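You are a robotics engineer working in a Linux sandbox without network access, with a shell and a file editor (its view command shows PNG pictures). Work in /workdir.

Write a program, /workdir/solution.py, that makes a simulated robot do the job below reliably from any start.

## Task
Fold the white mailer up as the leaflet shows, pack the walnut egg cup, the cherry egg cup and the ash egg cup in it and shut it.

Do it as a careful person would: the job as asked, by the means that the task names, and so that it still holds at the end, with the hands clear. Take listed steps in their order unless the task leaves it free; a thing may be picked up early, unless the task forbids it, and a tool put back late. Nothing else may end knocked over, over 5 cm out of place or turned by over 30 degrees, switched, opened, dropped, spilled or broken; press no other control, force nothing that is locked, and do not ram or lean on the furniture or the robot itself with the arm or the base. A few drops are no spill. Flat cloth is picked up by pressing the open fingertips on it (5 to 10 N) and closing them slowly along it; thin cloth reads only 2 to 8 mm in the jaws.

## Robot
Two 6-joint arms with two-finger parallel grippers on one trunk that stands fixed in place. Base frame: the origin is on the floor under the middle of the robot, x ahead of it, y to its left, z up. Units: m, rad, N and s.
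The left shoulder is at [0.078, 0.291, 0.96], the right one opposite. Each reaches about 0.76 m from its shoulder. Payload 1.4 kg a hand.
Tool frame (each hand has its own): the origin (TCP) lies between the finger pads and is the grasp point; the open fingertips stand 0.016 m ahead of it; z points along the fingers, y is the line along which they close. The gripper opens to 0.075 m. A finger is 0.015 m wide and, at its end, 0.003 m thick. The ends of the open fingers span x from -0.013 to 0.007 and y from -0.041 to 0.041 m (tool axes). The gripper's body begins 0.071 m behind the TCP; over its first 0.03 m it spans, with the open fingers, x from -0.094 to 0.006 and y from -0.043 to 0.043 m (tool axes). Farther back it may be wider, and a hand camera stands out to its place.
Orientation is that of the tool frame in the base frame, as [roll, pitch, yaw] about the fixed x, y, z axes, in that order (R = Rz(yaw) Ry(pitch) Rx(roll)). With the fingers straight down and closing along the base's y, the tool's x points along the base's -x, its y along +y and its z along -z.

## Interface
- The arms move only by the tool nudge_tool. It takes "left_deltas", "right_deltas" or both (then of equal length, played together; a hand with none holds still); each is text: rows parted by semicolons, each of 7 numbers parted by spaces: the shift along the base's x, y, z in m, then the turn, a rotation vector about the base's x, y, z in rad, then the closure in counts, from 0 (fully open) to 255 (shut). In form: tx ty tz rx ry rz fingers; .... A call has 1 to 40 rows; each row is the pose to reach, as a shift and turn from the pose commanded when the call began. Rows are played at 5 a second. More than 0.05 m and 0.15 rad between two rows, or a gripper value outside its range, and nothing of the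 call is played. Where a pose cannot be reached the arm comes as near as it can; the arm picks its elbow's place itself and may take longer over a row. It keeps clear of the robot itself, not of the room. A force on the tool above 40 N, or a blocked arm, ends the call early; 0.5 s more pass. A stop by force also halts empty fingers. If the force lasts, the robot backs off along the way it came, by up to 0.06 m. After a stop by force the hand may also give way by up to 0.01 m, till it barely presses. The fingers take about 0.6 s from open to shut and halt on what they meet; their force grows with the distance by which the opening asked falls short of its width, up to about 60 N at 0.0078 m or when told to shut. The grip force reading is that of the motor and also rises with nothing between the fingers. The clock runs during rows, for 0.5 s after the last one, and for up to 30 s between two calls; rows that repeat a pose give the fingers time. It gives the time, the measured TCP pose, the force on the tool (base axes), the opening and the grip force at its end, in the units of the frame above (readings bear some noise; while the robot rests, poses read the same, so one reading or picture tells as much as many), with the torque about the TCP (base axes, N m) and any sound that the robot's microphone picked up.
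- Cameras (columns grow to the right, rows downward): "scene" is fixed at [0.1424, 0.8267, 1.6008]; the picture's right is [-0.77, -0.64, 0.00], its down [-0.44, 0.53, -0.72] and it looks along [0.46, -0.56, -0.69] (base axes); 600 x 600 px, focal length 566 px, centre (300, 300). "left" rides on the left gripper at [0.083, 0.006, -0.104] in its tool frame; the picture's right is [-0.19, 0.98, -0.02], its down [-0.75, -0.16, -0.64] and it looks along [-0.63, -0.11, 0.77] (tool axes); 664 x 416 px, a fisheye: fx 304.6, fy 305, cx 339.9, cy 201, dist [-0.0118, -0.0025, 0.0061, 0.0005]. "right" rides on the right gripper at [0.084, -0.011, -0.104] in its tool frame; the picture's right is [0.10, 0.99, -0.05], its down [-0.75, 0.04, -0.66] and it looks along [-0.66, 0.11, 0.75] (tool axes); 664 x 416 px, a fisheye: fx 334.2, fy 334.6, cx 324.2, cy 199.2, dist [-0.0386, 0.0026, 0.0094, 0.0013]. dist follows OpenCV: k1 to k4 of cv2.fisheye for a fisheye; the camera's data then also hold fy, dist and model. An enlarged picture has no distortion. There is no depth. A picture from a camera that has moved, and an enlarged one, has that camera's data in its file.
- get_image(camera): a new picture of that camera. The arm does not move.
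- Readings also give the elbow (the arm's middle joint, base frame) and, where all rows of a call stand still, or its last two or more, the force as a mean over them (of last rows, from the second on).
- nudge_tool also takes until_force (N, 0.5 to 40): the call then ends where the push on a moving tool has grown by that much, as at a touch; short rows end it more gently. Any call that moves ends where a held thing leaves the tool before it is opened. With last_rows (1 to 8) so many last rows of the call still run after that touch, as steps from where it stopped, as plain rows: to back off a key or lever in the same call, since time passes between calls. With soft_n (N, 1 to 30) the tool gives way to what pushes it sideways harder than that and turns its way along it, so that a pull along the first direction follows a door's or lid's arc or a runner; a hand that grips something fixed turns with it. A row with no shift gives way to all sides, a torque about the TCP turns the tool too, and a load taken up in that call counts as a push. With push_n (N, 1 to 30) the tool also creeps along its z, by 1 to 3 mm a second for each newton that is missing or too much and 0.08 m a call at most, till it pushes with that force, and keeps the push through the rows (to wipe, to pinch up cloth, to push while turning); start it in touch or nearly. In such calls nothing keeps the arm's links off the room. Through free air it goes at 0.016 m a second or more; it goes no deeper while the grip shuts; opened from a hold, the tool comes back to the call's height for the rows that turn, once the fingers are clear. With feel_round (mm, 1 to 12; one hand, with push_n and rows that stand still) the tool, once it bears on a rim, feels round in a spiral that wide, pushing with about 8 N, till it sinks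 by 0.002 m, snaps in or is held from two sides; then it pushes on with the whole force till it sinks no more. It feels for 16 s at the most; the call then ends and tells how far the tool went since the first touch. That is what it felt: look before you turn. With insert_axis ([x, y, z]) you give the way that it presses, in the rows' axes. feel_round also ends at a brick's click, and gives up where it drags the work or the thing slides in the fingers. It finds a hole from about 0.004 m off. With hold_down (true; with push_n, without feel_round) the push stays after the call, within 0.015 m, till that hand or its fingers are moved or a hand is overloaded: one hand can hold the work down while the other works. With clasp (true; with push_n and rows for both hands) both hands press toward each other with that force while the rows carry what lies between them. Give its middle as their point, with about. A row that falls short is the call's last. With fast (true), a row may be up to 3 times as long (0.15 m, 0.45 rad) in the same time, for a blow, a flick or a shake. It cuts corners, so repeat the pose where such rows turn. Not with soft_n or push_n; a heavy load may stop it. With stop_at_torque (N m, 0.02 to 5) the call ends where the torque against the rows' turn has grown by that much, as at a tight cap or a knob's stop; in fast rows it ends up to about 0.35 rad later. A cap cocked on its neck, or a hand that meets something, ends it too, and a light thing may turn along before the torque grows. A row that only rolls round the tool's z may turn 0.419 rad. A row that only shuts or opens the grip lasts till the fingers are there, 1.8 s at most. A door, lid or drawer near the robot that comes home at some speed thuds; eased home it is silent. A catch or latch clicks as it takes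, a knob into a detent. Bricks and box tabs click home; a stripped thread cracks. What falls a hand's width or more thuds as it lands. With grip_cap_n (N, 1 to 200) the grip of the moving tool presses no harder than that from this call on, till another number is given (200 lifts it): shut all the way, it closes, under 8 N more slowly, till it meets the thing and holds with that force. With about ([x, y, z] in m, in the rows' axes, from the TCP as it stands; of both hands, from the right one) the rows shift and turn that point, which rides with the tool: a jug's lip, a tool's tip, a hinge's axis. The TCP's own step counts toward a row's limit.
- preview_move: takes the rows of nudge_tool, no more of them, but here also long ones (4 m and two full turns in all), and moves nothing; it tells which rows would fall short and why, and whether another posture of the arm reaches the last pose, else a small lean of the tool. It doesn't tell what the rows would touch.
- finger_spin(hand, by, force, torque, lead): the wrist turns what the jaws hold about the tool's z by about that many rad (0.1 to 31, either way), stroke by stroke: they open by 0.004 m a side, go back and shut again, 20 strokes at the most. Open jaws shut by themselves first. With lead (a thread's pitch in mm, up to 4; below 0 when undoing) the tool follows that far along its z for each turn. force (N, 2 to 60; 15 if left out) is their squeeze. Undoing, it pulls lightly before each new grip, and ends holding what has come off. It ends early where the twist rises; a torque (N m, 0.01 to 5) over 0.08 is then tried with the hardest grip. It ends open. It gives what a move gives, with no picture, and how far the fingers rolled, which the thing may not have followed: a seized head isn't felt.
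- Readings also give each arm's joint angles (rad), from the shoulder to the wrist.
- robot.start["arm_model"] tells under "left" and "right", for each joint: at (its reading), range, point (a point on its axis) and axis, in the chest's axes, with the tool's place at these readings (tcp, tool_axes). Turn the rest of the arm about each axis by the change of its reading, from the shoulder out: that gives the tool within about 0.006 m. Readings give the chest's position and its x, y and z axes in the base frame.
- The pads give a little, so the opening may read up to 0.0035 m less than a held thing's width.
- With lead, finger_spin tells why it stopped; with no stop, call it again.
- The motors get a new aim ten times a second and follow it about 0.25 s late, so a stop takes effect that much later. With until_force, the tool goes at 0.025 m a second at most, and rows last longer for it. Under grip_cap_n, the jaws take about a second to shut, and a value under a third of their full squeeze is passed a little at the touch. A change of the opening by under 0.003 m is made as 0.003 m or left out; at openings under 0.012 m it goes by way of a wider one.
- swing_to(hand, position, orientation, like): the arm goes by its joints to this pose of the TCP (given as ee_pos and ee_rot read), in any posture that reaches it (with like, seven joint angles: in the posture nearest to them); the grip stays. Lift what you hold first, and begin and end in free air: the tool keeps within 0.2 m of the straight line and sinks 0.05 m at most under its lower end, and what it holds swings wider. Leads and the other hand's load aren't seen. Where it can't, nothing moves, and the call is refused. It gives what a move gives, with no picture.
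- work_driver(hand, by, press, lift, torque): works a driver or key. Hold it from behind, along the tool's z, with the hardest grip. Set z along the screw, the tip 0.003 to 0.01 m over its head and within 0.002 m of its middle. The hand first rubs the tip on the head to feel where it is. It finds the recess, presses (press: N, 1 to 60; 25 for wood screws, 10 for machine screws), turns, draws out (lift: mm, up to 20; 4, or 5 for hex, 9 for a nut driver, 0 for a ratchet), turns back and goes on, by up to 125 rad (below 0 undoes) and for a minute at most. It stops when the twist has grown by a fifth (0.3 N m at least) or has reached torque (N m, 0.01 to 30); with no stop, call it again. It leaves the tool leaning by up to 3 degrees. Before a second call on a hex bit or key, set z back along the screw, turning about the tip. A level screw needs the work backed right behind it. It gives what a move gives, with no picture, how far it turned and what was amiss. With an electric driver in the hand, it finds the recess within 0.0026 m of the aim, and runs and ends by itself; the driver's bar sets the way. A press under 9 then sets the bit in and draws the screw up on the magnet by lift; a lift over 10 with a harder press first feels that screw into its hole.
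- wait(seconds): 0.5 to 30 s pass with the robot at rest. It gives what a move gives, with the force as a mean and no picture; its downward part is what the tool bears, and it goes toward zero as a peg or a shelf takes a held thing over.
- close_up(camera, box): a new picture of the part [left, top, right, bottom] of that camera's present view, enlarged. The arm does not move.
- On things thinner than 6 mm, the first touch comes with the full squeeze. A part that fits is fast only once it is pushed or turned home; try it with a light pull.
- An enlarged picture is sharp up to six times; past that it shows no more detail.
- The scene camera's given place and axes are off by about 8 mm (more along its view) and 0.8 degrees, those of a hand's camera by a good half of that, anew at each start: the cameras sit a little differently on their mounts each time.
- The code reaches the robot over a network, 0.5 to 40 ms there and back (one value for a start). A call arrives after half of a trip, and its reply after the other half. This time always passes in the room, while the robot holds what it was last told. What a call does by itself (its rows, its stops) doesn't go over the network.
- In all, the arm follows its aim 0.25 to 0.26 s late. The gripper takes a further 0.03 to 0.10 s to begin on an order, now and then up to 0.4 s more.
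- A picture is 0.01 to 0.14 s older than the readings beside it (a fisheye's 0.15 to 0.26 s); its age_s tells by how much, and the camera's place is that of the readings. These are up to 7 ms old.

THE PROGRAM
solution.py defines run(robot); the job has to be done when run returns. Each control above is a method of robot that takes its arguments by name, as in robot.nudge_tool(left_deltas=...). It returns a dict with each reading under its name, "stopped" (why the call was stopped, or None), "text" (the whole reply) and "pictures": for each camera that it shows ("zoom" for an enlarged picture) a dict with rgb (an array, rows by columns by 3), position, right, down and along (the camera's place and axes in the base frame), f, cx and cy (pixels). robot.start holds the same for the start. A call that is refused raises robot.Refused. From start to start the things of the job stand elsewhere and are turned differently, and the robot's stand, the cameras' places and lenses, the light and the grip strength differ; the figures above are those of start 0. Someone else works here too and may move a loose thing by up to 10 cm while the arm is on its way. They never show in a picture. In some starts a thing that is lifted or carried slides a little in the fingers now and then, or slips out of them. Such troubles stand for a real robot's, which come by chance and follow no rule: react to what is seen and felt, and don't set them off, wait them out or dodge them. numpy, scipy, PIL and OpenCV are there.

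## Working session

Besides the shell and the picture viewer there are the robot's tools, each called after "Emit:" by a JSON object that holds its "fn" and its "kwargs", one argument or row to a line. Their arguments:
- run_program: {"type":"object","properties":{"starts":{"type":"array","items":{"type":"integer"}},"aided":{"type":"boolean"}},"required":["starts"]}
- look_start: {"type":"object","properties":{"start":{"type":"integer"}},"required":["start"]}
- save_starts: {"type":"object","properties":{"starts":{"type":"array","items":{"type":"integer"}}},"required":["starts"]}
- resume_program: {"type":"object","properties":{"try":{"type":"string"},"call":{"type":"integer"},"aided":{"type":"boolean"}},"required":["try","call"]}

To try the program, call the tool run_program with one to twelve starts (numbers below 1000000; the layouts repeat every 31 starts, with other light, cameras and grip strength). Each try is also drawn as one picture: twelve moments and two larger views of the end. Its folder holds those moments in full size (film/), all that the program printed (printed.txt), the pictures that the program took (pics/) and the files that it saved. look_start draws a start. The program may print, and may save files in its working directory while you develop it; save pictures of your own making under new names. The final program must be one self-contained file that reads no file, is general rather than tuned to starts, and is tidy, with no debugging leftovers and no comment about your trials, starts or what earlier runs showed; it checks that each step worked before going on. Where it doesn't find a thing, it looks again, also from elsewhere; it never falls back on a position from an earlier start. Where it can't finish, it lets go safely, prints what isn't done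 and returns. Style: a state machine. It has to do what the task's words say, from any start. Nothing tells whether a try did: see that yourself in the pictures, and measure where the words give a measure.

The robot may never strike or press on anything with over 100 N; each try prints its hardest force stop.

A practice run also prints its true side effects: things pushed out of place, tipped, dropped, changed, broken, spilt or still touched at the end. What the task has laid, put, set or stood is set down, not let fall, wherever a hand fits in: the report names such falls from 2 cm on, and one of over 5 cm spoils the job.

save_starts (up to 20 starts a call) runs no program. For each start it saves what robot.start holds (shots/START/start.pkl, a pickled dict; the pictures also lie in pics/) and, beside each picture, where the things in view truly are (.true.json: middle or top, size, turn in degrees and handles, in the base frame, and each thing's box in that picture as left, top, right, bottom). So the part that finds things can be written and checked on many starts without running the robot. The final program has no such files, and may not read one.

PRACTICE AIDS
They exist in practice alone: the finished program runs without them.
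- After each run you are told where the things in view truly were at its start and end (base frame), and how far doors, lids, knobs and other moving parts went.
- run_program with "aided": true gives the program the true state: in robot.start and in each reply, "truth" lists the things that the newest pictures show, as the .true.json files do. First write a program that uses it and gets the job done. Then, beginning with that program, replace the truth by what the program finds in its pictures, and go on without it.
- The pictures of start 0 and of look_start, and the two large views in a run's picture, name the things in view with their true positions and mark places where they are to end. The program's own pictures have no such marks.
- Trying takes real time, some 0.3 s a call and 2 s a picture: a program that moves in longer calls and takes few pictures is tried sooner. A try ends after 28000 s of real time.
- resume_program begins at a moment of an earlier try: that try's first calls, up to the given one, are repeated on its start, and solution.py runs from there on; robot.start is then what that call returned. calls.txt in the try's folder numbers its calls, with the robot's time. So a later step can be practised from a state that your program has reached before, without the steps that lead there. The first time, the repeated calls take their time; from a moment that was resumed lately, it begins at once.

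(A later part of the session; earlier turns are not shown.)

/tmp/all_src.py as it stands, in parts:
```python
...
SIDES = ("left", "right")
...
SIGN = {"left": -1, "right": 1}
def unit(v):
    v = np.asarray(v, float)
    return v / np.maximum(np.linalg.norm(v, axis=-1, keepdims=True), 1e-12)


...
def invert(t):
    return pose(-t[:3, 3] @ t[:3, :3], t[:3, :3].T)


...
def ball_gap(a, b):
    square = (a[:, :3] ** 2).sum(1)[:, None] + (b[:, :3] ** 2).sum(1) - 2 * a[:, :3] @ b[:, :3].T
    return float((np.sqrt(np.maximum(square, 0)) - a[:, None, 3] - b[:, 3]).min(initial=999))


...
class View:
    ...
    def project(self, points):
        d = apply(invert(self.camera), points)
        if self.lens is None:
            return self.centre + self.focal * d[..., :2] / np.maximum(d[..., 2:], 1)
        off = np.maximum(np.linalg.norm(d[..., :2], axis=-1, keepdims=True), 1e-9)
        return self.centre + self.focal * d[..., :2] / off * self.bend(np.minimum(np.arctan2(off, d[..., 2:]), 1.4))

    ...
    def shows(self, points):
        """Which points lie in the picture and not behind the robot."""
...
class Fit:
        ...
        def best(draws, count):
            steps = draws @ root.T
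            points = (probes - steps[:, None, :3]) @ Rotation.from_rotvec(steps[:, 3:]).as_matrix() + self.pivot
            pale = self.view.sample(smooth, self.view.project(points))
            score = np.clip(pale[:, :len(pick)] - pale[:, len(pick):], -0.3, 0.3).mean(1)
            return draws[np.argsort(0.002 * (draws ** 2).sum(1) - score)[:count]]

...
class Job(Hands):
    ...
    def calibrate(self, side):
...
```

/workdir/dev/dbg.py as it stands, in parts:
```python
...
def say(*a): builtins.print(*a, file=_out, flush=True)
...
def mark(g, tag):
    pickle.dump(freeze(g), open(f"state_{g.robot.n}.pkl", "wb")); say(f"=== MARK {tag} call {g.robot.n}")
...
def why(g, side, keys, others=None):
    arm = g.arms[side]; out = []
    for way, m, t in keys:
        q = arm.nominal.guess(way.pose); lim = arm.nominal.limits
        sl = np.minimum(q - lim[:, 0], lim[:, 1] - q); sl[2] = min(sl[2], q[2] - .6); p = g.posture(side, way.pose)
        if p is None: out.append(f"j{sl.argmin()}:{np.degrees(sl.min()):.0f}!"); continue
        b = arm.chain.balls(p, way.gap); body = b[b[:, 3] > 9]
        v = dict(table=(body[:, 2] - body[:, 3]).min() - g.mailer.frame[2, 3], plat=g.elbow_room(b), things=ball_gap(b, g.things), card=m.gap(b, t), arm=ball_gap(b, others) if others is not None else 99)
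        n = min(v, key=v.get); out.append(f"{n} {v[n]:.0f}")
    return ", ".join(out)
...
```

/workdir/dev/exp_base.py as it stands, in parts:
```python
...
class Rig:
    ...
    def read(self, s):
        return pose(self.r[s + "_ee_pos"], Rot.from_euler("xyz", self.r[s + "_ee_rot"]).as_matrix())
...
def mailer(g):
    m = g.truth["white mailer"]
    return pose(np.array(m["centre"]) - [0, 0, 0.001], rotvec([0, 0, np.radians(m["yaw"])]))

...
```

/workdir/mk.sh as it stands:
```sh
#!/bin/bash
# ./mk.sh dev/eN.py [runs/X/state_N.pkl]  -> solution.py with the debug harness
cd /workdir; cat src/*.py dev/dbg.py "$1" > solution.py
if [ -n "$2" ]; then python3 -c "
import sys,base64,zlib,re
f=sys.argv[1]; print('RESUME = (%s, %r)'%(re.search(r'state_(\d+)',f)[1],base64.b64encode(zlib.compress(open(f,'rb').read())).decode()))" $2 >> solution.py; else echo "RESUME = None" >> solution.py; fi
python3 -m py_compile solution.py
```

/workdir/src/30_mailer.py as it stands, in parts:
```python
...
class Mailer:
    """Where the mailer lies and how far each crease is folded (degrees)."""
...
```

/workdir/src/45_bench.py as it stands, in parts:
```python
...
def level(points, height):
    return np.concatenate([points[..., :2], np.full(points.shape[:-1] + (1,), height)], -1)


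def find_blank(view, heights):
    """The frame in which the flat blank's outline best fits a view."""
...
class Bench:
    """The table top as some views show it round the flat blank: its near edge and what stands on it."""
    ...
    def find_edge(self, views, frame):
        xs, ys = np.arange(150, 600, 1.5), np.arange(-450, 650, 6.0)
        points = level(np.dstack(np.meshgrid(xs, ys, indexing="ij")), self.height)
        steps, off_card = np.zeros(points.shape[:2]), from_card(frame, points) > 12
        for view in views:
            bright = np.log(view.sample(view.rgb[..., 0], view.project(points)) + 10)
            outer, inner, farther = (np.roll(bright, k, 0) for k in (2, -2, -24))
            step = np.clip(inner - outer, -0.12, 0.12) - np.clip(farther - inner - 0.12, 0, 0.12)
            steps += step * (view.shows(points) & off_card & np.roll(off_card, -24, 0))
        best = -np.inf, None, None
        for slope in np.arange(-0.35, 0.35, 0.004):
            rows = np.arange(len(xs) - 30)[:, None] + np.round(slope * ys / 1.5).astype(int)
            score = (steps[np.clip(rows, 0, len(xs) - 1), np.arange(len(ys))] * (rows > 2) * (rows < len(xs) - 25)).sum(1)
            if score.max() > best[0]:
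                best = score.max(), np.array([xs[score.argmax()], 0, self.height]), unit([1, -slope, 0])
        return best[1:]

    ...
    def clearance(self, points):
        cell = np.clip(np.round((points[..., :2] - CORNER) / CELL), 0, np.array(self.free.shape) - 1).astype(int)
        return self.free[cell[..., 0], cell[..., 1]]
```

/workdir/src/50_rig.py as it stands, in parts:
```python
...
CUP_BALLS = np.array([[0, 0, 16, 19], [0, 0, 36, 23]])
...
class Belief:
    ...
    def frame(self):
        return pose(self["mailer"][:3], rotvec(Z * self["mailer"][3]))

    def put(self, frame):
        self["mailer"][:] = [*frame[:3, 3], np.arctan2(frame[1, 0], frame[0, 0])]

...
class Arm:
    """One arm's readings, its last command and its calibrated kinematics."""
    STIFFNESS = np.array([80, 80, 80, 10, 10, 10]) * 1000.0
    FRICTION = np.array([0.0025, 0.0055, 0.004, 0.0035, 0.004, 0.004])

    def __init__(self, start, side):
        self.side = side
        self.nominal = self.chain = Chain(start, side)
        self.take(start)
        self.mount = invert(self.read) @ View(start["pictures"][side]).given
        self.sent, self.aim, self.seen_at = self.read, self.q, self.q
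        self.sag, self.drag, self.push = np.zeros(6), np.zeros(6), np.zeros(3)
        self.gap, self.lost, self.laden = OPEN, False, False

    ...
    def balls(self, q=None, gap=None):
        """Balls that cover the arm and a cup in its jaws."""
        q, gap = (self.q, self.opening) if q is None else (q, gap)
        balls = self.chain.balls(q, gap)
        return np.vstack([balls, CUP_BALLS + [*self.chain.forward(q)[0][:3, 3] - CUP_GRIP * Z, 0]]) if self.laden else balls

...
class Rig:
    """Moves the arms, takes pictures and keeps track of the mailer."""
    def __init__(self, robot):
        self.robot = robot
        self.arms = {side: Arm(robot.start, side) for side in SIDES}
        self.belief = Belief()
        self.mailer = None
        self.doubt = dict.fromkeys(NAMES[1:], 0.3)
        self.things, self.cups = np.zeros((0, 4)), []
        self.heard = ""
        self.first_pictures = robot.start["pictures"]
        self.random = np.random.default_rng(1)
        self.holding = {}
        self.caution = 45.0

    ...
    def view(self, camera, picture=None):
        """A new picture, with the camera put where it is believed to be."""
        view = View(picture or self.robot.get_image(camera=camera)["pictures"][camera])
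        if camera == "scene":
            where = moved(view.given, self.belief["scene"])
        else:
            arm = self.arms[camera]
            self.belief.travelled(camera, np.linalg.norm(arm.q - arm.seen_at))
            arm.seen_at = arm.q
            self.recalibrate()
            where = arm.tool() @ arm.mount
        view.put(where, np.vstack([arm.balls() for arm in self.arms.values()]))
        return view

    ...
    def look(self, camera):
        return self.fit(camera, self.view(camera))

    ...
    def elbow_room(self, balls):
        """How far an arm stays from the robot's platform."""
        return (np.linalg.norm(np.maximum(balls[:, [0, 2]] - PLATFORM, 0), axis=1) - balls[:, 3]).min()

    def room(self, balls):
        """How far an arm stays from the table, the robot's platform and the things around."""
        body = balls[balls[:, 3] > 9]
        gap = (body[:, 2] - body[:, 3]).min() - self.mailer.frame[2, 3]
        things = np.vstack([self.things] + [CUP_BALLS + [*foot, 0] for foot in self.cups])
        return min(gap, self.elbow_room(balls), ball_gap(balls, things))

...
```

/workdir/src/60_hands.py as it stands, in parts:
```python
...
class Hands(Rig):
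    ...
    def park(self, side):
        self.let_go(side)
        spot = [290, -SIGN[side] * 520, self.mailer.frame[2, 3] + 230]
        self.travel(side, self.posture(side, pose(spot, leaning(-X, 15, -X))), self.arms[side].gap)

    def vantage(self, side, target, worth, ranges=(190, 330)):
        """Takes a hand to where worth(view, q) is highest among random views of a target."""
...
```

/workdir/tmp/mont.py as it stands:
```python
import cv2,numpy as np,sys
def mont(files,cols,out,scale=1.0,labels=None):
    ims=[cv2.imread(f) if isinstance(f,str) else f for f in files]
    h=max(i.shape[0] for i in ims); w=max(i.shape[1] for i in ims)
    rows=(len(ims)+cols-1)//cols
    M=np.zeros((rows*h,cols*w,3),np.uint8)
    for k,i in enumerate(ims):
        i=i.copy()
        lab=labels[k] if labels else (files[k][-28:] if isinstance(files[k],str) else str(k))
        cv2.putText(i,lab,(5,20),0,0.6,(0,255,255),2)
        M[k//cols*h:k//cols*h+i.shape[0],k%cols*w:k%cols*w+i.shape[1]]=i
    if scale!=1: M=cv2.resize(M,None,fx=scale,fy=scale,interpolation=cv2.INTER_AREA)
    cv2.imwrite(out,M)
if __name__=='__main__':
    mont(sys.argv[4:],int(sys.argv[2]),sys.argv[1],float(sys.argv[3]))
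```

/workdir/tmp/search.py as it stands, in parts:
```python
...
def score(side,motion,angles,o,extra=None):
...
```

View /workdir/tmp/m.png

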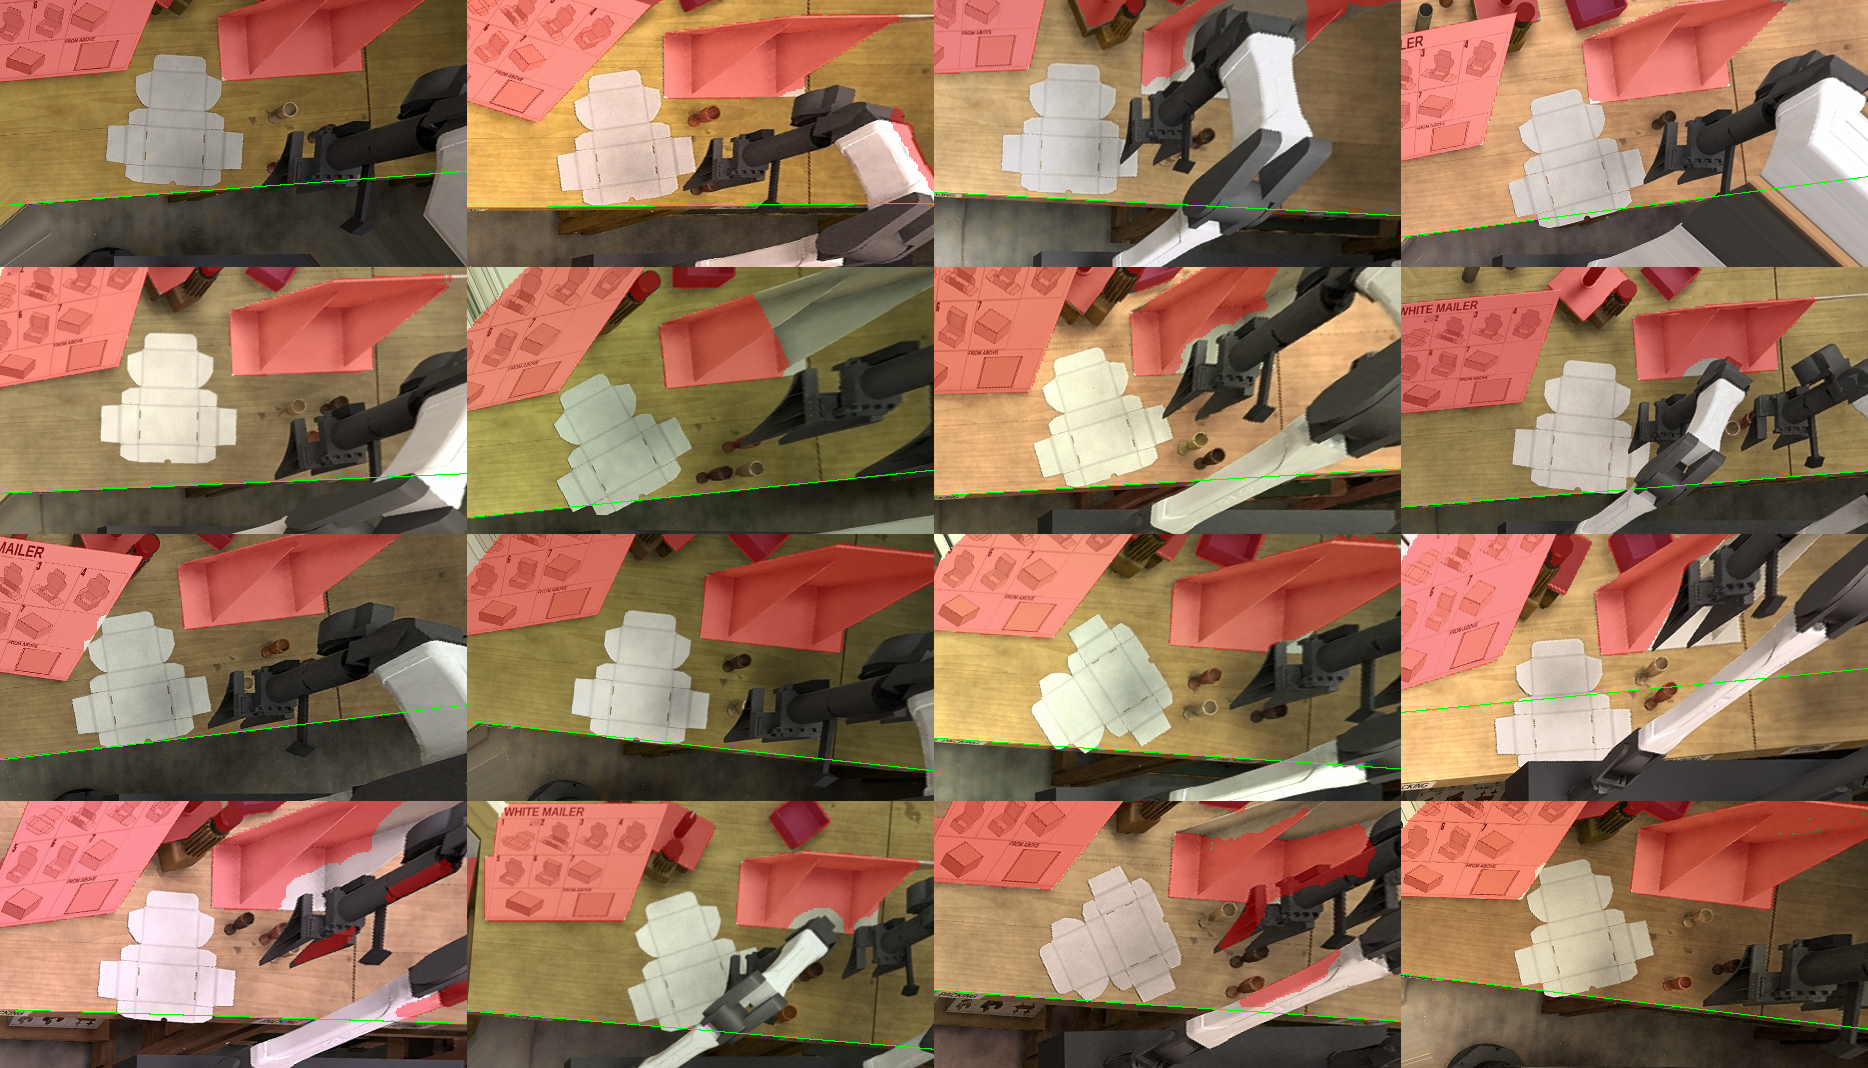

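```bash
cd /workdir && python3 - <<'E'
p='src/45_bench.py'; s=open(p).read()
s=s.replace('''            if score.max() > best[0]:
''','''            score[xs[:-30] + slope * frame[1, 3] > frame[0, 3] - 30] = -np.inf
            if score.max() > best[0]:
''')
s=s.replace('''        return self.free[cell[..., 0], cell[..., 1]]
''','''        return self.free[cell[..., 0], cell[..., 1]]

    def gap(self, balls):
        """How far balls stay from the things on the table, which are taken to be tall."""
        return (np.hypot(self.clearance(balls), np.maximum(balls[:, 2] - self.height - 275, 0)) - balls[:, 3]).min()
''')
open(p,'w').write(s)
p='src/50_rig.py'; s=open(p).read()
s=s.replace('''        self.things, self.cups = np.zeros((0, 4)), []
''','''        self.bench, self.cups = None, []
''')
s=s.replace('''        things = np.vstack([self.things] + [CUP_BALLS + [*foot, 0] for foot in self.cups])
        return min(gap, self.elbow_room(balls), ball_gap(balls, things))''','''        return min(gap, self.elbow_room(balls), self.bench.gap(balls), ball_gap(balls, self.cup_balls()))

    def cup_balls(self):
        return np.reshape([CUP_BALLS + [*foot, 0] for foot in self.cups], (-1, 4))''')
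s=s.replace('''        view.put(where, np.vstack([arm.balls() for arm in self.arms.values()]))
''','''        view.put(where, np.vstack([self.cup_balls()] + [arm.balls() + [0, 0, 0, 0.6 * self.caution * (side != camera)]
                                                        for side, arm in self.arms.items()]))
''')
open(p,'w').write(s)
p='src/60_hands.py'; s=open(p).read()
s=s.replace("spot = [290, -SIGN[side] * 520, self.mailer.frame[2, 3] + 230]","spot = [240, -SIGN[side] * 560, self.mailer.frame[2, 3] + 220]")
open(p,'w').write(s)
p='dev/dbg.py'; s=open(p).read()
s=s.replace("things=ball_gap(b, g.things)","things=g.bench.gap(b), cups=ball_gap(b, g.cup_balls())")
open(p,'w').write(s)
E
cat > dev/y1.py <<'E'
VERBOSE = False
def experiment(g):
    kept = []
    _f = Rig.fit
    def keepfit(self, camera, view):
        fit = _f(self, camera, view)
        if fit: kept.append((camera, view, invert(self.mailer.frame) @ view.camera))
        return fit
    Rig.fit = keepfit
    def views():
        for _, v, rel in kept: v.camera = g.mailer.frame @ rel
        return [v for _, v, _ in kept]
    v = g.view("scene", g.first_pictures["scene"])
    sc, f = find_blank(v, range(680, 820, 30)); g.belief.put(f); g.mailer = Mailer(f); g.fit("scene", v)
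    g.bench = Bench(views(), g.mailer.frame)
    for s in SIDES: g.park(s)
    g.look("scene"); g.bench = Bench(views(), g.mailer.frame)
    for s in SIDES:
        g.calibrate(s); say("mount", g.arms[s].mount[:3, 3])
    g.caution = 0
    g.bench = Bench(views(), g.mailer.frame); say("edge", g.bench.point, g.bench.inward * 57.3)
    mark(g, "calibrated")
    extra = []
    for dy in (-250, -380, -510):
        y = g.mailer.frame[1, 3] + dy; b = g.bench
        target = b.point + 150 * b.inward + y * np.cross(Z, b.inward)
        g.vantage("right", target, lambda view, q: unit(view.camera[:3, 3] - target)[2] + view.shows(level(target[:2] + np.mgrid[-120:121:60, -150:151:50].reshape(2, -1).T, b.height)).mean(), (270, 330))
        extra.append(("right", g.view("right")))
    g.park("right"); g.look("scene")
    v = kept[-1][1]; c = v.project(b.point + 150 * b.inward + (g.mailer.frame[1, 3] - 330) * np.cross(Z, b.inward)); h = 75
    extra.append(("scene", g.view("scene", g.robot.close_up(camera="scene", box=[int(c[0] - h), int(c[1] - h), int(c[0] + h), int(c[1] + h)])["pictures"]["zoom"])))
    views()
    pack = lambda v: {k: (x.astype(np.uint8) if k == "rgb" else x) for k, x in v.__dict__.items() if k != "pale"}
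    pickle.dump(dict(fitted=[(c, pack(v)) for c, v, _ in kept], extra=[(c, pack(v)) for c, v in extra], frame=g.mailer.frame, truth=g.robot.truth), open("survey.pkl", "wb"))
E
./mk.sh dev/y1.py
```

```text
(no output)
```

Emit:
{"fn": "run_program", "kwargs": {
  "starts": [0,8,11,14],
  "aided": true
}}

```text
start 0: the program crashed; ended at 14 s after 3 calls; force stops 0; side effects: none; picture: runs/052_start0/film.png
truly, at the start (base frame, m): white mailer middle [0.493, 0.183, 0.739], turned -94.0 degrees; walnut egg cup middle [0.516, -0.234, 0.76], turned 70.0 degrees; white mailer inside top [0.497, 0.183, 0.74], turned -94.0 degrees; cherry egg cup middle [0.426, -0.111, 0.76], turned -14.0 degrees; ash egg cup middle [0.579, -0.117, 0.76], turned -13.0 degrees; white mailer front wall middle [0.408, 0.19, 0.739], turned to 0.0 degrees (shut 90.0, open 0.0); white mailer right front ear middle [0.4, 0.076, 0.739], turned to -0.0 degrees (shut 90.0, open 0.0); white mailer left front ear middle [0.417, 0.303, 0.739], turned to -0.0 degrees (shut 90.0, open 0.0); white mailer right outer wall middle [0.484, 0.066, 0.739], turned to 0.0 degrees (shut 90.0, open 0.0); white mailer right wall top middle [0.482, 0.036, 0.739], turned to 0.0 degrees (shut 90.0, open 0.0); white mailer right inner wall middle [0.48, 0.008, 0.739], turned to 0.0 degrees (shut 90.0, open 0.0); white mailer left outer wall middle [0.501, 0.301, 0.739], turned to 0.0 degrees (shut 90.0, open 0.0); white mailer left wall top middle [0.504, 0.33, 0.739], turned to 0.0 degrees (shut 90.0, open 0.0); white mailer back wall middle [0.578, 0.177, 0.739], turned to -0.0 degrees (shut 90.0, open 0.0); white mailer right back ear middle [0.568, 0.063, 0.739], turned to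 0.0 degrees (shut 90.0, open 0.0); white mailer left inner wall middle [0.506, 0.359, 0.739], turned to 0.0 degrees (shut 90.0, open 0.0)
truly, at the end (base frame, m): white mailer middle [0.493, 0.183, 0.739], turned -94.0 degrees; walnut egg cup middle [0.516, -0.234, 0.76], turned 70.0 degrees; white mailer inside top [0.497, 0.183, 0.74], turned -94.0 degrees; cherry egg cup middle [0.426, -0.111, 0.76], turned -14.0 degrees; ash egg cup middle [0.579, -0.117, 0.76], turned -13.0 degrees; white mailer left front ear middle [0.417, 0.303, 0.739], turned to -0.0 degrees (shut 90.0, open 0.0); white mailer left inner wall middle [0.506, 0.359, 0.739], turned to 0.0 degrees (shut 90.0, open 0.0); white mailer left wall top middle [0.504, 0.33, 0.739], turned to 0.0 degrees (shut 90.0, open 0.0); white mailer left outer wall middle [0.501, 0.301, 0.739], turned to 0.0 degrees (shut 90.0, open 0.0)
truly, parts that move: white mailer front wall turns from 90 (shut) to 0 (open) degrees: 0 at the start, 0 to 0 on the way, 0 at the end; white mailer right front ear turns from 90 (shut) to 0 (open) degrees: -0 at the start, -0 to -0 on the way, -0 at the end; white mailer left front ear turns from 90 (shut) to 0 (open) degrees: -0 at the start, -0 to -0 on the way, -0 at the end; white mailer right outer wall turns from 90 (shut) to 0 (open) degrees: 0 at the start, 0 to 0 on the way, 0 at the end; white mailer right wall top turns from 90 (shut) to 0 (open) degrees: 0 at the start, 0 to 0 on the way, 0 at the end; white mailer right inner wall turns from 90 (shut) to 0 (open) degrees: 0 at the start, 0 to 0 on the way, 0 at the end; white mailer left outer wall turns from 90 (shut) to 0 (open) degrees: 0 at the start, 0 to 0 on the way, 0 at the end; white mailer left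 wall top turns from 90 (shut) to 0 (open) degrees: 0 at the start, 0 to 0 on the way, 0 at the end
Traceback (most recent call last):
  File "solution.py", line 1525, in run
    if g.mailer: mark(g, "end")
                 ~~~~^^^^^^^^^^
  File "solution.py", line 1493, in mark
    pickle.dump(freeze(g), open(f"state_{g.robot.n}.pkl", "wb")); say(f"=== MARK {tag} call {g.robot.n}")
    ~~~~~~~~~~~^^^^^^^^^^^^^^^^^^^^^^^^^^^^^^^^^^^^^^^^^^^^^^^^^
_pickle.PicklingError: Can't pickle <class '<run_path>.Bench'>: import of module '<run_path>' failed

start 8: the program crashed; ended at 13 s after 3 calls; force stops 0; side effects: none; picture: runs/052_start8/film.png
truly, at the start (base frame, m): white mailer middle [0.437, 0.277, 0.736], turned -80.0 degrees; walnut egg cup middle [0.537, -0.179, 0.755], turned -176.0 degrees; white mailer inside top [0.441, 0.278, 0.737], turned -80.0 degrees; cherry egg cup middle [0.594, -0.099, 0.755], turned -92.0 degrees; ash egg cup middle [0.485, 0.005, 0.755], turned 149.0 degrees; white mailer front wall middle [0.353, 0.263, 0.736], turned to 0.0 degrees (shut 90.0, open 0.0); white mailer right front ear middle [0.373, 0.15, 0.736], turned to -0.0 degrees (shut 90.0, open 0.0); white mailer left front ear middle [0.335, 0.375, 0.736], turned to -0.0 degrees (shut 90.0, open 0.0); white mailer right outer wall middle [0.457, 0.161, 0.736], turned to 0.0 degrees (shut 90.0, open 0.0); white mailer right wall top middle [0.462, 0.132, 0.736], turned to 0.0 degrees (shut 90.0, open 0.0); white mailer left outer wall middle [0.417, 0.393, 0.736], turned to 0.0 degrees (shut 90.0, open 0.0); white mailer right inner wall middle [0.466, 0.103, 0.736], turned to 0.0 degrees (shut 90.0, open 0.0); white mailer left wall top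 middle [0.412, 0.422, 0.736], turned to 0.0 degrees (shut 90.0, open 0.0); white mailer back wall middle [0.521, 0.291, 0.736], turned to -0.0 degrees (shut 90.0, open 0.0); white mailer right back ear middle [0.539, 0.178, 0.736], turned to 0.0 degrees (shut 90.0, open 0.0); white mailer left inner wall middle [0.408, 0.451, 0.736], turned to 0.0 degrees (shut 90.0, open 0.0)
truly, at the end (base frame, m): white mailer middle [0.437, 0.277, 0.736], turned -80.0 degrees; walnut egg cup middle [0.537, -0.179, 0.755], turned -176.0 degrees; white mailer inside top [0.441, 0.278, 0.737], turned -80.0 degrees; cherry egg cup middle [0.594, -0.099, 0.755], turned -92.0 degrees; ash egg cup middle [0.485, 0.005, 0.755], turned 149.0 degrees; white mailer left inner wall middle [0.408, 0.451, 0.736], turned to 0.0 degrees (shut 90.0, open 0.0); white mailer left front ear middle [0.335, 0.375, 0.736], turned to -0.0 degrees (shut 90.0, open 0.0); white mailer left wall top middle [0.412, 0.422, 0.736], turned to 0.0 degrees (shut 90.0, open 0.0); white mailer left outer wall middle [0.417, 0.393, 0.736], turned to 0.0 degrees (shut 90.0, open 0.0); white mailer left back ear middle [0.501, 0.404, 0.736], turned to 0.0 degrees (shut 90.0, open 0.0); white mailer front wall middle [0.353, 0.263, 0.736], turned to 0.0 degrees (shut 90.0, open 0.0); mailer leaflet middle [0.635, 0.699, 0.867], turned -98.0 degrees; white mailer left lid wing middle [0.59, 0.407, 0.736], turned to 0.0 degrees (shut 90.0, open 0.0); white mailer back wall middle [0.521, 0.291, 0.736], turned to -0.0 degrees (shut 90.0, open 0.0)
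truly, parts that move: white mailer front wall turns from 90 (shut) to 0 (open) degrees: 0 at the start, 0 to 0 on the way, 0 at the end; white mailer right front ear turns from 90 (shut) to 0 (open) degrees: -0 at the start, -0 to -0 on the way, -0 at the end; white mailer left front ear turns from 90 (shut) to 0 (open) degrees: -0 at the start, -0 to -0 on the way, -0 at the end; white mailer right outer wall turns from 90 (shut) to 0 (open) degrees: 0 at the start, 0 to 0 on the way, 0 at the end; white mailer right wall top turns from 90 (shut) to 0 (open) degrees: 0 at the start, 0 to 0 on the way, 0 at the end; white mailer left outer wall turns from 90 (shut) to 0 (open) degrees: 0 at the start, 0 to 0 on the way, 0 at the end; white mailer right inner wall turns from 90 (shut) to 0 (open) degrees: 0 at the start, 0 to 0 on the way, 0 at the end; white mailer left wall top turns from 90 (shut) to 0 (open) degrees: 0 at the start, 0 to 0 on the way, 0 at the end
Traceback (most recent call last):
  File "solution.py", line 1525, in run
    if g.mailer: mark(g, "end")
                 ~~~~^^^^^^^^^^
  File "solution.py", line 1493, in mark
    pickle.dump(freeze(g), open(f"state_{g.robot.n}.pkl", "wb")); say(f"=== MARK {tag} call {g.robot.n}")
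    ~~~~~~~~~~~^^^^^^^^^^^^^^^^^^^^^^^^^^^^^^^^^^^^^^^^^^^^^^^^^
_pickle.PicklingError: Can't pickle <class '<run_path>.Bench'>: import of module '<run_path>' failed

start 11: the program crashed; ended at 13 s after 3 calls; force stops 0; side effects: none; picture: runs/052_start11/film.png
truly, at the start (base frame, m): white mailer middle [0.347, 0.213, 0.749], turned -86.0 degrees; walnut egg cup middle [0.376, -0.153, 0.77], turned 31.0 degrees; white mailer inside top [0.351, 0.213, 0.75], turned -86.0 degrees; cherry egg cup middle [0.428, -0.049, 0.77], turned 110.0 degrees; ash egg cup middle [0.502, -0.023, 0.77], turned -157.0 degrees; white mailer front wall middle [0.262, 0.207, 0.749], turned to 0.0 degrees (shut 90.0, open 0.0); white mailer left outer wall middle [0.339, 0.33, 0.749], turned to 0.0 degrees (shut 90.0, open 0.0); white mailer left front ear middle [0.255, 0.321, 0.749], turned to -0.0 degrees (shut 90.0, open 0.0); white mailer back wall middle [0.432, 0.218, 0.749], turned to -0.0 degrees (shut 90.0, open 0.0); white mailer left wall top middle [0.337, 0.36, 0.749], turned to 0.0 degrees (shut 90.0, open 0.0); white mailer right outer wall middle [0.355, 0.095, 0.749], turned to 0.0 degrees (shut 90.0, open 0.0); white mailer right front ear middle [0.271, 0.093, 0.749], turned to -0.0 degrees (shut 90.0, open 0.0); white mailer left back ear middle [0.423, 0.332, 0.749], turned to 0.0 degrees (shut 90.0, open 0.0); white mailer left inner wall middle [0.335, 0.388, 0.749], turned to 0.0 degrees (shut 90.0, open 0.0); white mailer right wall top middle [0.357, 0.066, 0.749], turned to 0.0 degrees (shut 90.0, open 0.0); white mailer right back ear middle [0.438, 0.104, 0.749], turned to 0.0 degrees (shut 90.0, open 0.0)
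truly, at the end (base frame, m): white mailer middle [0.347, 0.213, 0.749], turned -86.0 degrees; walnut egg cup middle [0.376, -0.153, 0.77], turned 31.0 degrees; white mailer inside top [0.351, 0.213, 0.75], turned -86.0 degrees; cherry egg cup middle [0.428, -0.049, 0.77], turned 110.0 degrees; ash egg cup middle [0.502, -0.023, 0.77], turned -157.0 degrees; white mailer left inner wall middle [0.335, 0.388, 0.749], turned to 0.0 degrees (shut 90.0, open 0.0); white mailer left wall top middle [0.337, 0.36, 0.749], turned to 0.0 degrees (shut 90.0, open 0.0); white mailer left front ear middle [0.255, 0.321, 0.749], turned to -0.0 degrees (shut 90.0, open 0.0); white mailer left outer wall middle [0.339, 0.33, 0.749], turned to 0.0 degrees (shut 90.0, open 0.0); white mailer left back ear middle [0.423, 0.332, 0.749], turned to 0.0 degrees (shut 90.0, open 0.0); mailer leaflet middle [0.593, 0.636, 0.881], turned -73.0 degrees; white mailer front wall middle [0.262, 0.207, 0.749], turned to 0.0 degrees (shut 90.0, open 0.0); white mailer left lid wing middle [0.512, 0.326, 0.749], turned to 0.0 degrees (shut 90.0, open 0.0)
truly, parts that move: white mailer front wall turns from 90 (shut) to 0 (open) degrees: 0 at the start, 0 to 0 on the way, 0 at the end; white mailer left outer wall turns from 90 (shut) to 0 (open) degrees: 0 at the start, 0 to 0 on the way, 0 at the end; white mailer left front ear turns from 90 (shut) to 0 (open) degrees: -0 at the start, -0 to -0 on the way, -0 at the end; white mailer back wall turns from 90 (shut) to 0 (open) degrees: -0 at the start, -0 to -0 on the way, -0 at the end; white mailer left wall top turns from 90 (shut) to 0 (open) degrees: 0 at the start, 0 to 0 on the way, 0 at the end; white mailer right outer wall turns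 from 90 (shut) to 0 (open) degrees: 0 at the start, 0 to 0 on the way, 0 at the end; white mailer right front ear turns from 90 (shut) to 0 (open) degrees: -0 at the start, -0 to -0 on the way, -0 at the end; white mailer left back ear turns from 90 (shut) to 0 (open) degrees: 0 at the start, 0 to 0 on the way, 0 at the end
Traceback (most recent call last):
  File "solution.py", line 1525, in run
    if g.mailer: mark(g, "end")
                 ~~~~^^^^^^^^^^
  File "solution.py", line 1493, in mark
    pickle.dump(freeze(g), open(f"state_{g.robot.n}.pkl", "wb")); say(f"=== MARK {tag} call {g.robot.n}")
    ~~~~~~~~~~~^^^^^^^^^^^^^^^^^^^^^^^^^^^^^^^^^^^^^^^^^^^^^^^^^
_pickle.PicklingError: Can't pickle <class '<run_path>.Bench'>: import of module '<run_path>' failed

start 14: the program crashed; ended at 17 s after 3 calls; force stops 0; side effects: none; picture: runs/052_start14/film.png
truly, at the start (base frame, m): white mailer middle [0.503, 0.092, 0.746], turned 23.0 degrees; walnut egg cup middle [0.414, -0.221, 0.767], turned -2.0 degrees; white mailer inside top [0.501, 0.096, 0.747], turned 23.0 degrees; cherry egg cup middle [0.324, -0.208, 0.767], turned 126.0 degrees; ash egg cup middle [0.535, -0.13, 0.767], turned -59.0 degrees; white mailer left back ear middle [0.365, 0.124, 0.746], turned to 0.0 degrees (shut 90.0, open 0.0); white mailer left lid wing middle [0.341, 0.21, 0.746], turned to 0.0 degrees (shut 90.0, open 0.0); white mailer left inner wall middle [0.341, 0.022, 0.746], turned to 0.0 degrees (shut 90.0, open 0.0); white mailer left wall top middle [0.367, 0.034, 0.746], turned to 0.0 degrees (shut 90.0, open 0.0); white mailer left outer wall middle [0.394, 0.045, 0.746], turned to -0.0 degrees (shut 90.0, open 0.0); white mailer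 left front ear middle [0.431, -0.03, 0.746], turned to -0.0 degrees (shut 90.0, open 0.0); white mailer back wall middle [0.469, 0.171, 0.746], turned to -0.0 degrees (shut 90.0, open 0.0); white mailer lid middle [0.436, 0.248, 0.746], turned to -0.0 degrees (shut 90.0, open 0.0); white mailer tuck flap middle [0.404, 0.323, 0.746], turned to -0.0 degrees (shut 90.0, open 0.0); white mailer front wall middle [0.536, 0.014, 0.746], turned to 0.0 degrees (shut 90.0, open 0.0); white mailer right lid wing middle [0.529, 0.291, 0.746], turned to 0.0 degrees (shut 90.0, open 0.0)
truly, at the end (base frame, m): white mailer middle [0.503, 0.092, 0.746], turned 23.0 degrees; walnut egg cup middle [0.414, -0.221, 0.767], turned -2.0 degrees; white mailer inside top [0.501, 0.096, 0.747], turned 23.0 degrees; cherry egg cup middle [0.324, -0.208, 0.767], turned 126.0 degrees; ash egg cup middle [0.535, -0.13, 0.767], turned -59.0 degrees; white mailer tuck flap middle [0.404, 0.323, 0.746], turned to -0.0 degrees (shut 90.0, open 0.0); white mailer left lid wing middle [0.341, 0.21, 0.746], turned to 0.0 degrees (shut 90.0, open 0.0); white mailer lid middle [0.436, 0.248, 0.746], turned to -0.0 degrees (shut 90.0, open 0.0); white mailer right lid wing middle [0.529, 0.291, 0.746], turned to 0.0 degrees (shut 90.0, open 0.0)
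truly, parts that move: white mailer left back ear turns from 90 (shut) to 0 (open) degrees: 0 at the start, 0 to 0 on the way, 0 at the end; white mailer left lid wing turns from 90 (shut) to 0 (open) degrees: 0 at the start, 0 to 0 on the way, 0 at the end; white mailer left inner wall turns from 90 (shut) to 0 (open) degrees: 0 at the start, 0 to 0 on the way, 0 at the end; white mailer left wall top turns from 90 (shut) to 0 (open) degrees: 0 at the start, 0 to 0 on the way, 0 at the end; white mailer left outer wall turns from 90 (shut) to 0 (open) degrees: -0 at the start, -0 to -0 on the way, -0 at the end; white mailer left front ear turns from 90 (shut) to 0 (open) degrees: -0 at the start, -0 to -0 on the way, -0 at the end; white mailer back wall turns from 90 (shut) to 0 (open) degrees: -0 at the start, -0 to -0 on the way, -0 at the end; white mailer lid turns from 90 (shut) to 0 (open) degrees: -0 at the start, -0 to -0 on the way, -0 at the end
Traceback (most recent call last):
  File "solution.py", line 1525, in run
    if g.mailer: mark(g, "end")
                 ~~~~^^^^^^^^^^
  File "solution.py", line 1493, in mark
    pickle.dump(freeze(g), open(f"state_{g.robot.n}.pkl", "wb")); say(f"=== MARK {tag} call {g.robot.n}")
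    ~~~~~~~~~~~^^^^^^^^^^^^^^^^^^^^^^^^^^^^^^^^^^^^^^^^^^^^^^^^^
_pickle.PicklingError: Can't pickle <class '<run_path>.Bench'>: import of module '<run_path>' failed
```

```bash
cd /workdir && tail -n 4 runs/052_start0/out.txt; for i in 8 11 14; do tail -n 2 runs/052_start$i/out.txt; done;  python3 tmp/mont.py tmp/m.png 4 0.7 runs/052_start*/v003s.jpg
```

```text
    pickle.dump(dict(camera=camera, view={k: (v.astype(np.uint8) if k == "rgb" else v) for k, v in view.__dict__.items() if k != "pale"}, state=freeze(self), truth=self.robot.truth, age={k: self.robot.n - v for k, v in self.robot.age.items()}), open(name + ".pkl", "wb"))
    ~~~~~~~~~~~^^^^^^^^^^^^^^^^^^^^^^^^^^^^^^^^^^^^^^^^^^^^^^^^^^^^^^^^^^^^^^^^^^^^^^^^^^^^^^^^^^^^^^^^^^^^^^^^^^^^^^^^^^^^^^^^^^^^^^^^^^^^^^^^^^^^^^^^^^^^^^^^^^^^^^^^^^^^^^^^^^^^^^^^^^^^^^^^^^^^^^^^^^^^^^^^^^^^^^^^^^^^^^^^^^^^^^^^^^^^^^^^^^^^^^^^^^^^^^^^^^^^^^^^^^^^^^^^
_pickle.PicklingError: Can't pickle <class '<run_path>.Bench'>: import of module '<run_path>' failed

_pickle.PicklingError: Can't pickle <class '<run_path>.Bench'>: import of module '<run_path>' failed

_pickle.PicklingError: Can't pickle <class '<run_path>.Bench'>: import of module '<run_path>' failed

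_pickle.PicklingError: Can't pickle <class '<run_path>.Bench'>: import of module '<run_path>' failed
[ WARN:0@0.007] global loadsave.cpp:275 findDecoder imread_('runs/052_start*/v003s.jpg'): can't open/read file: check file path/integrity
Traceback (most recent call last):
  File "/workdir/tmp/mont.py", line 15, in <module>
    mont(sys.argv[4:],int(sys.argv[2]),sys.argv[1],float(sys.argv[3]))
    ~~~~^^^^^^^^^^^^^^^^^^^^^^^^^^^^^^^^^^^^^^^^^^^^^^^^^^^^^^^^^^^^^^
  File "/workdir/tmp/mont.py", line 4, in mont
    h=max(i.shape[0] for i in ims); w=max(i.shape[1] for i in ims)
  File "/workdir/tmp/mont.py", line 4, in <genexpr>
    h=max(i.shape[0] for i in ims); w=max(i.shape[1] for i in ims)
          ^^^^^^^
AttributeError: 'NoneType' object has no attribute 'shape'
```

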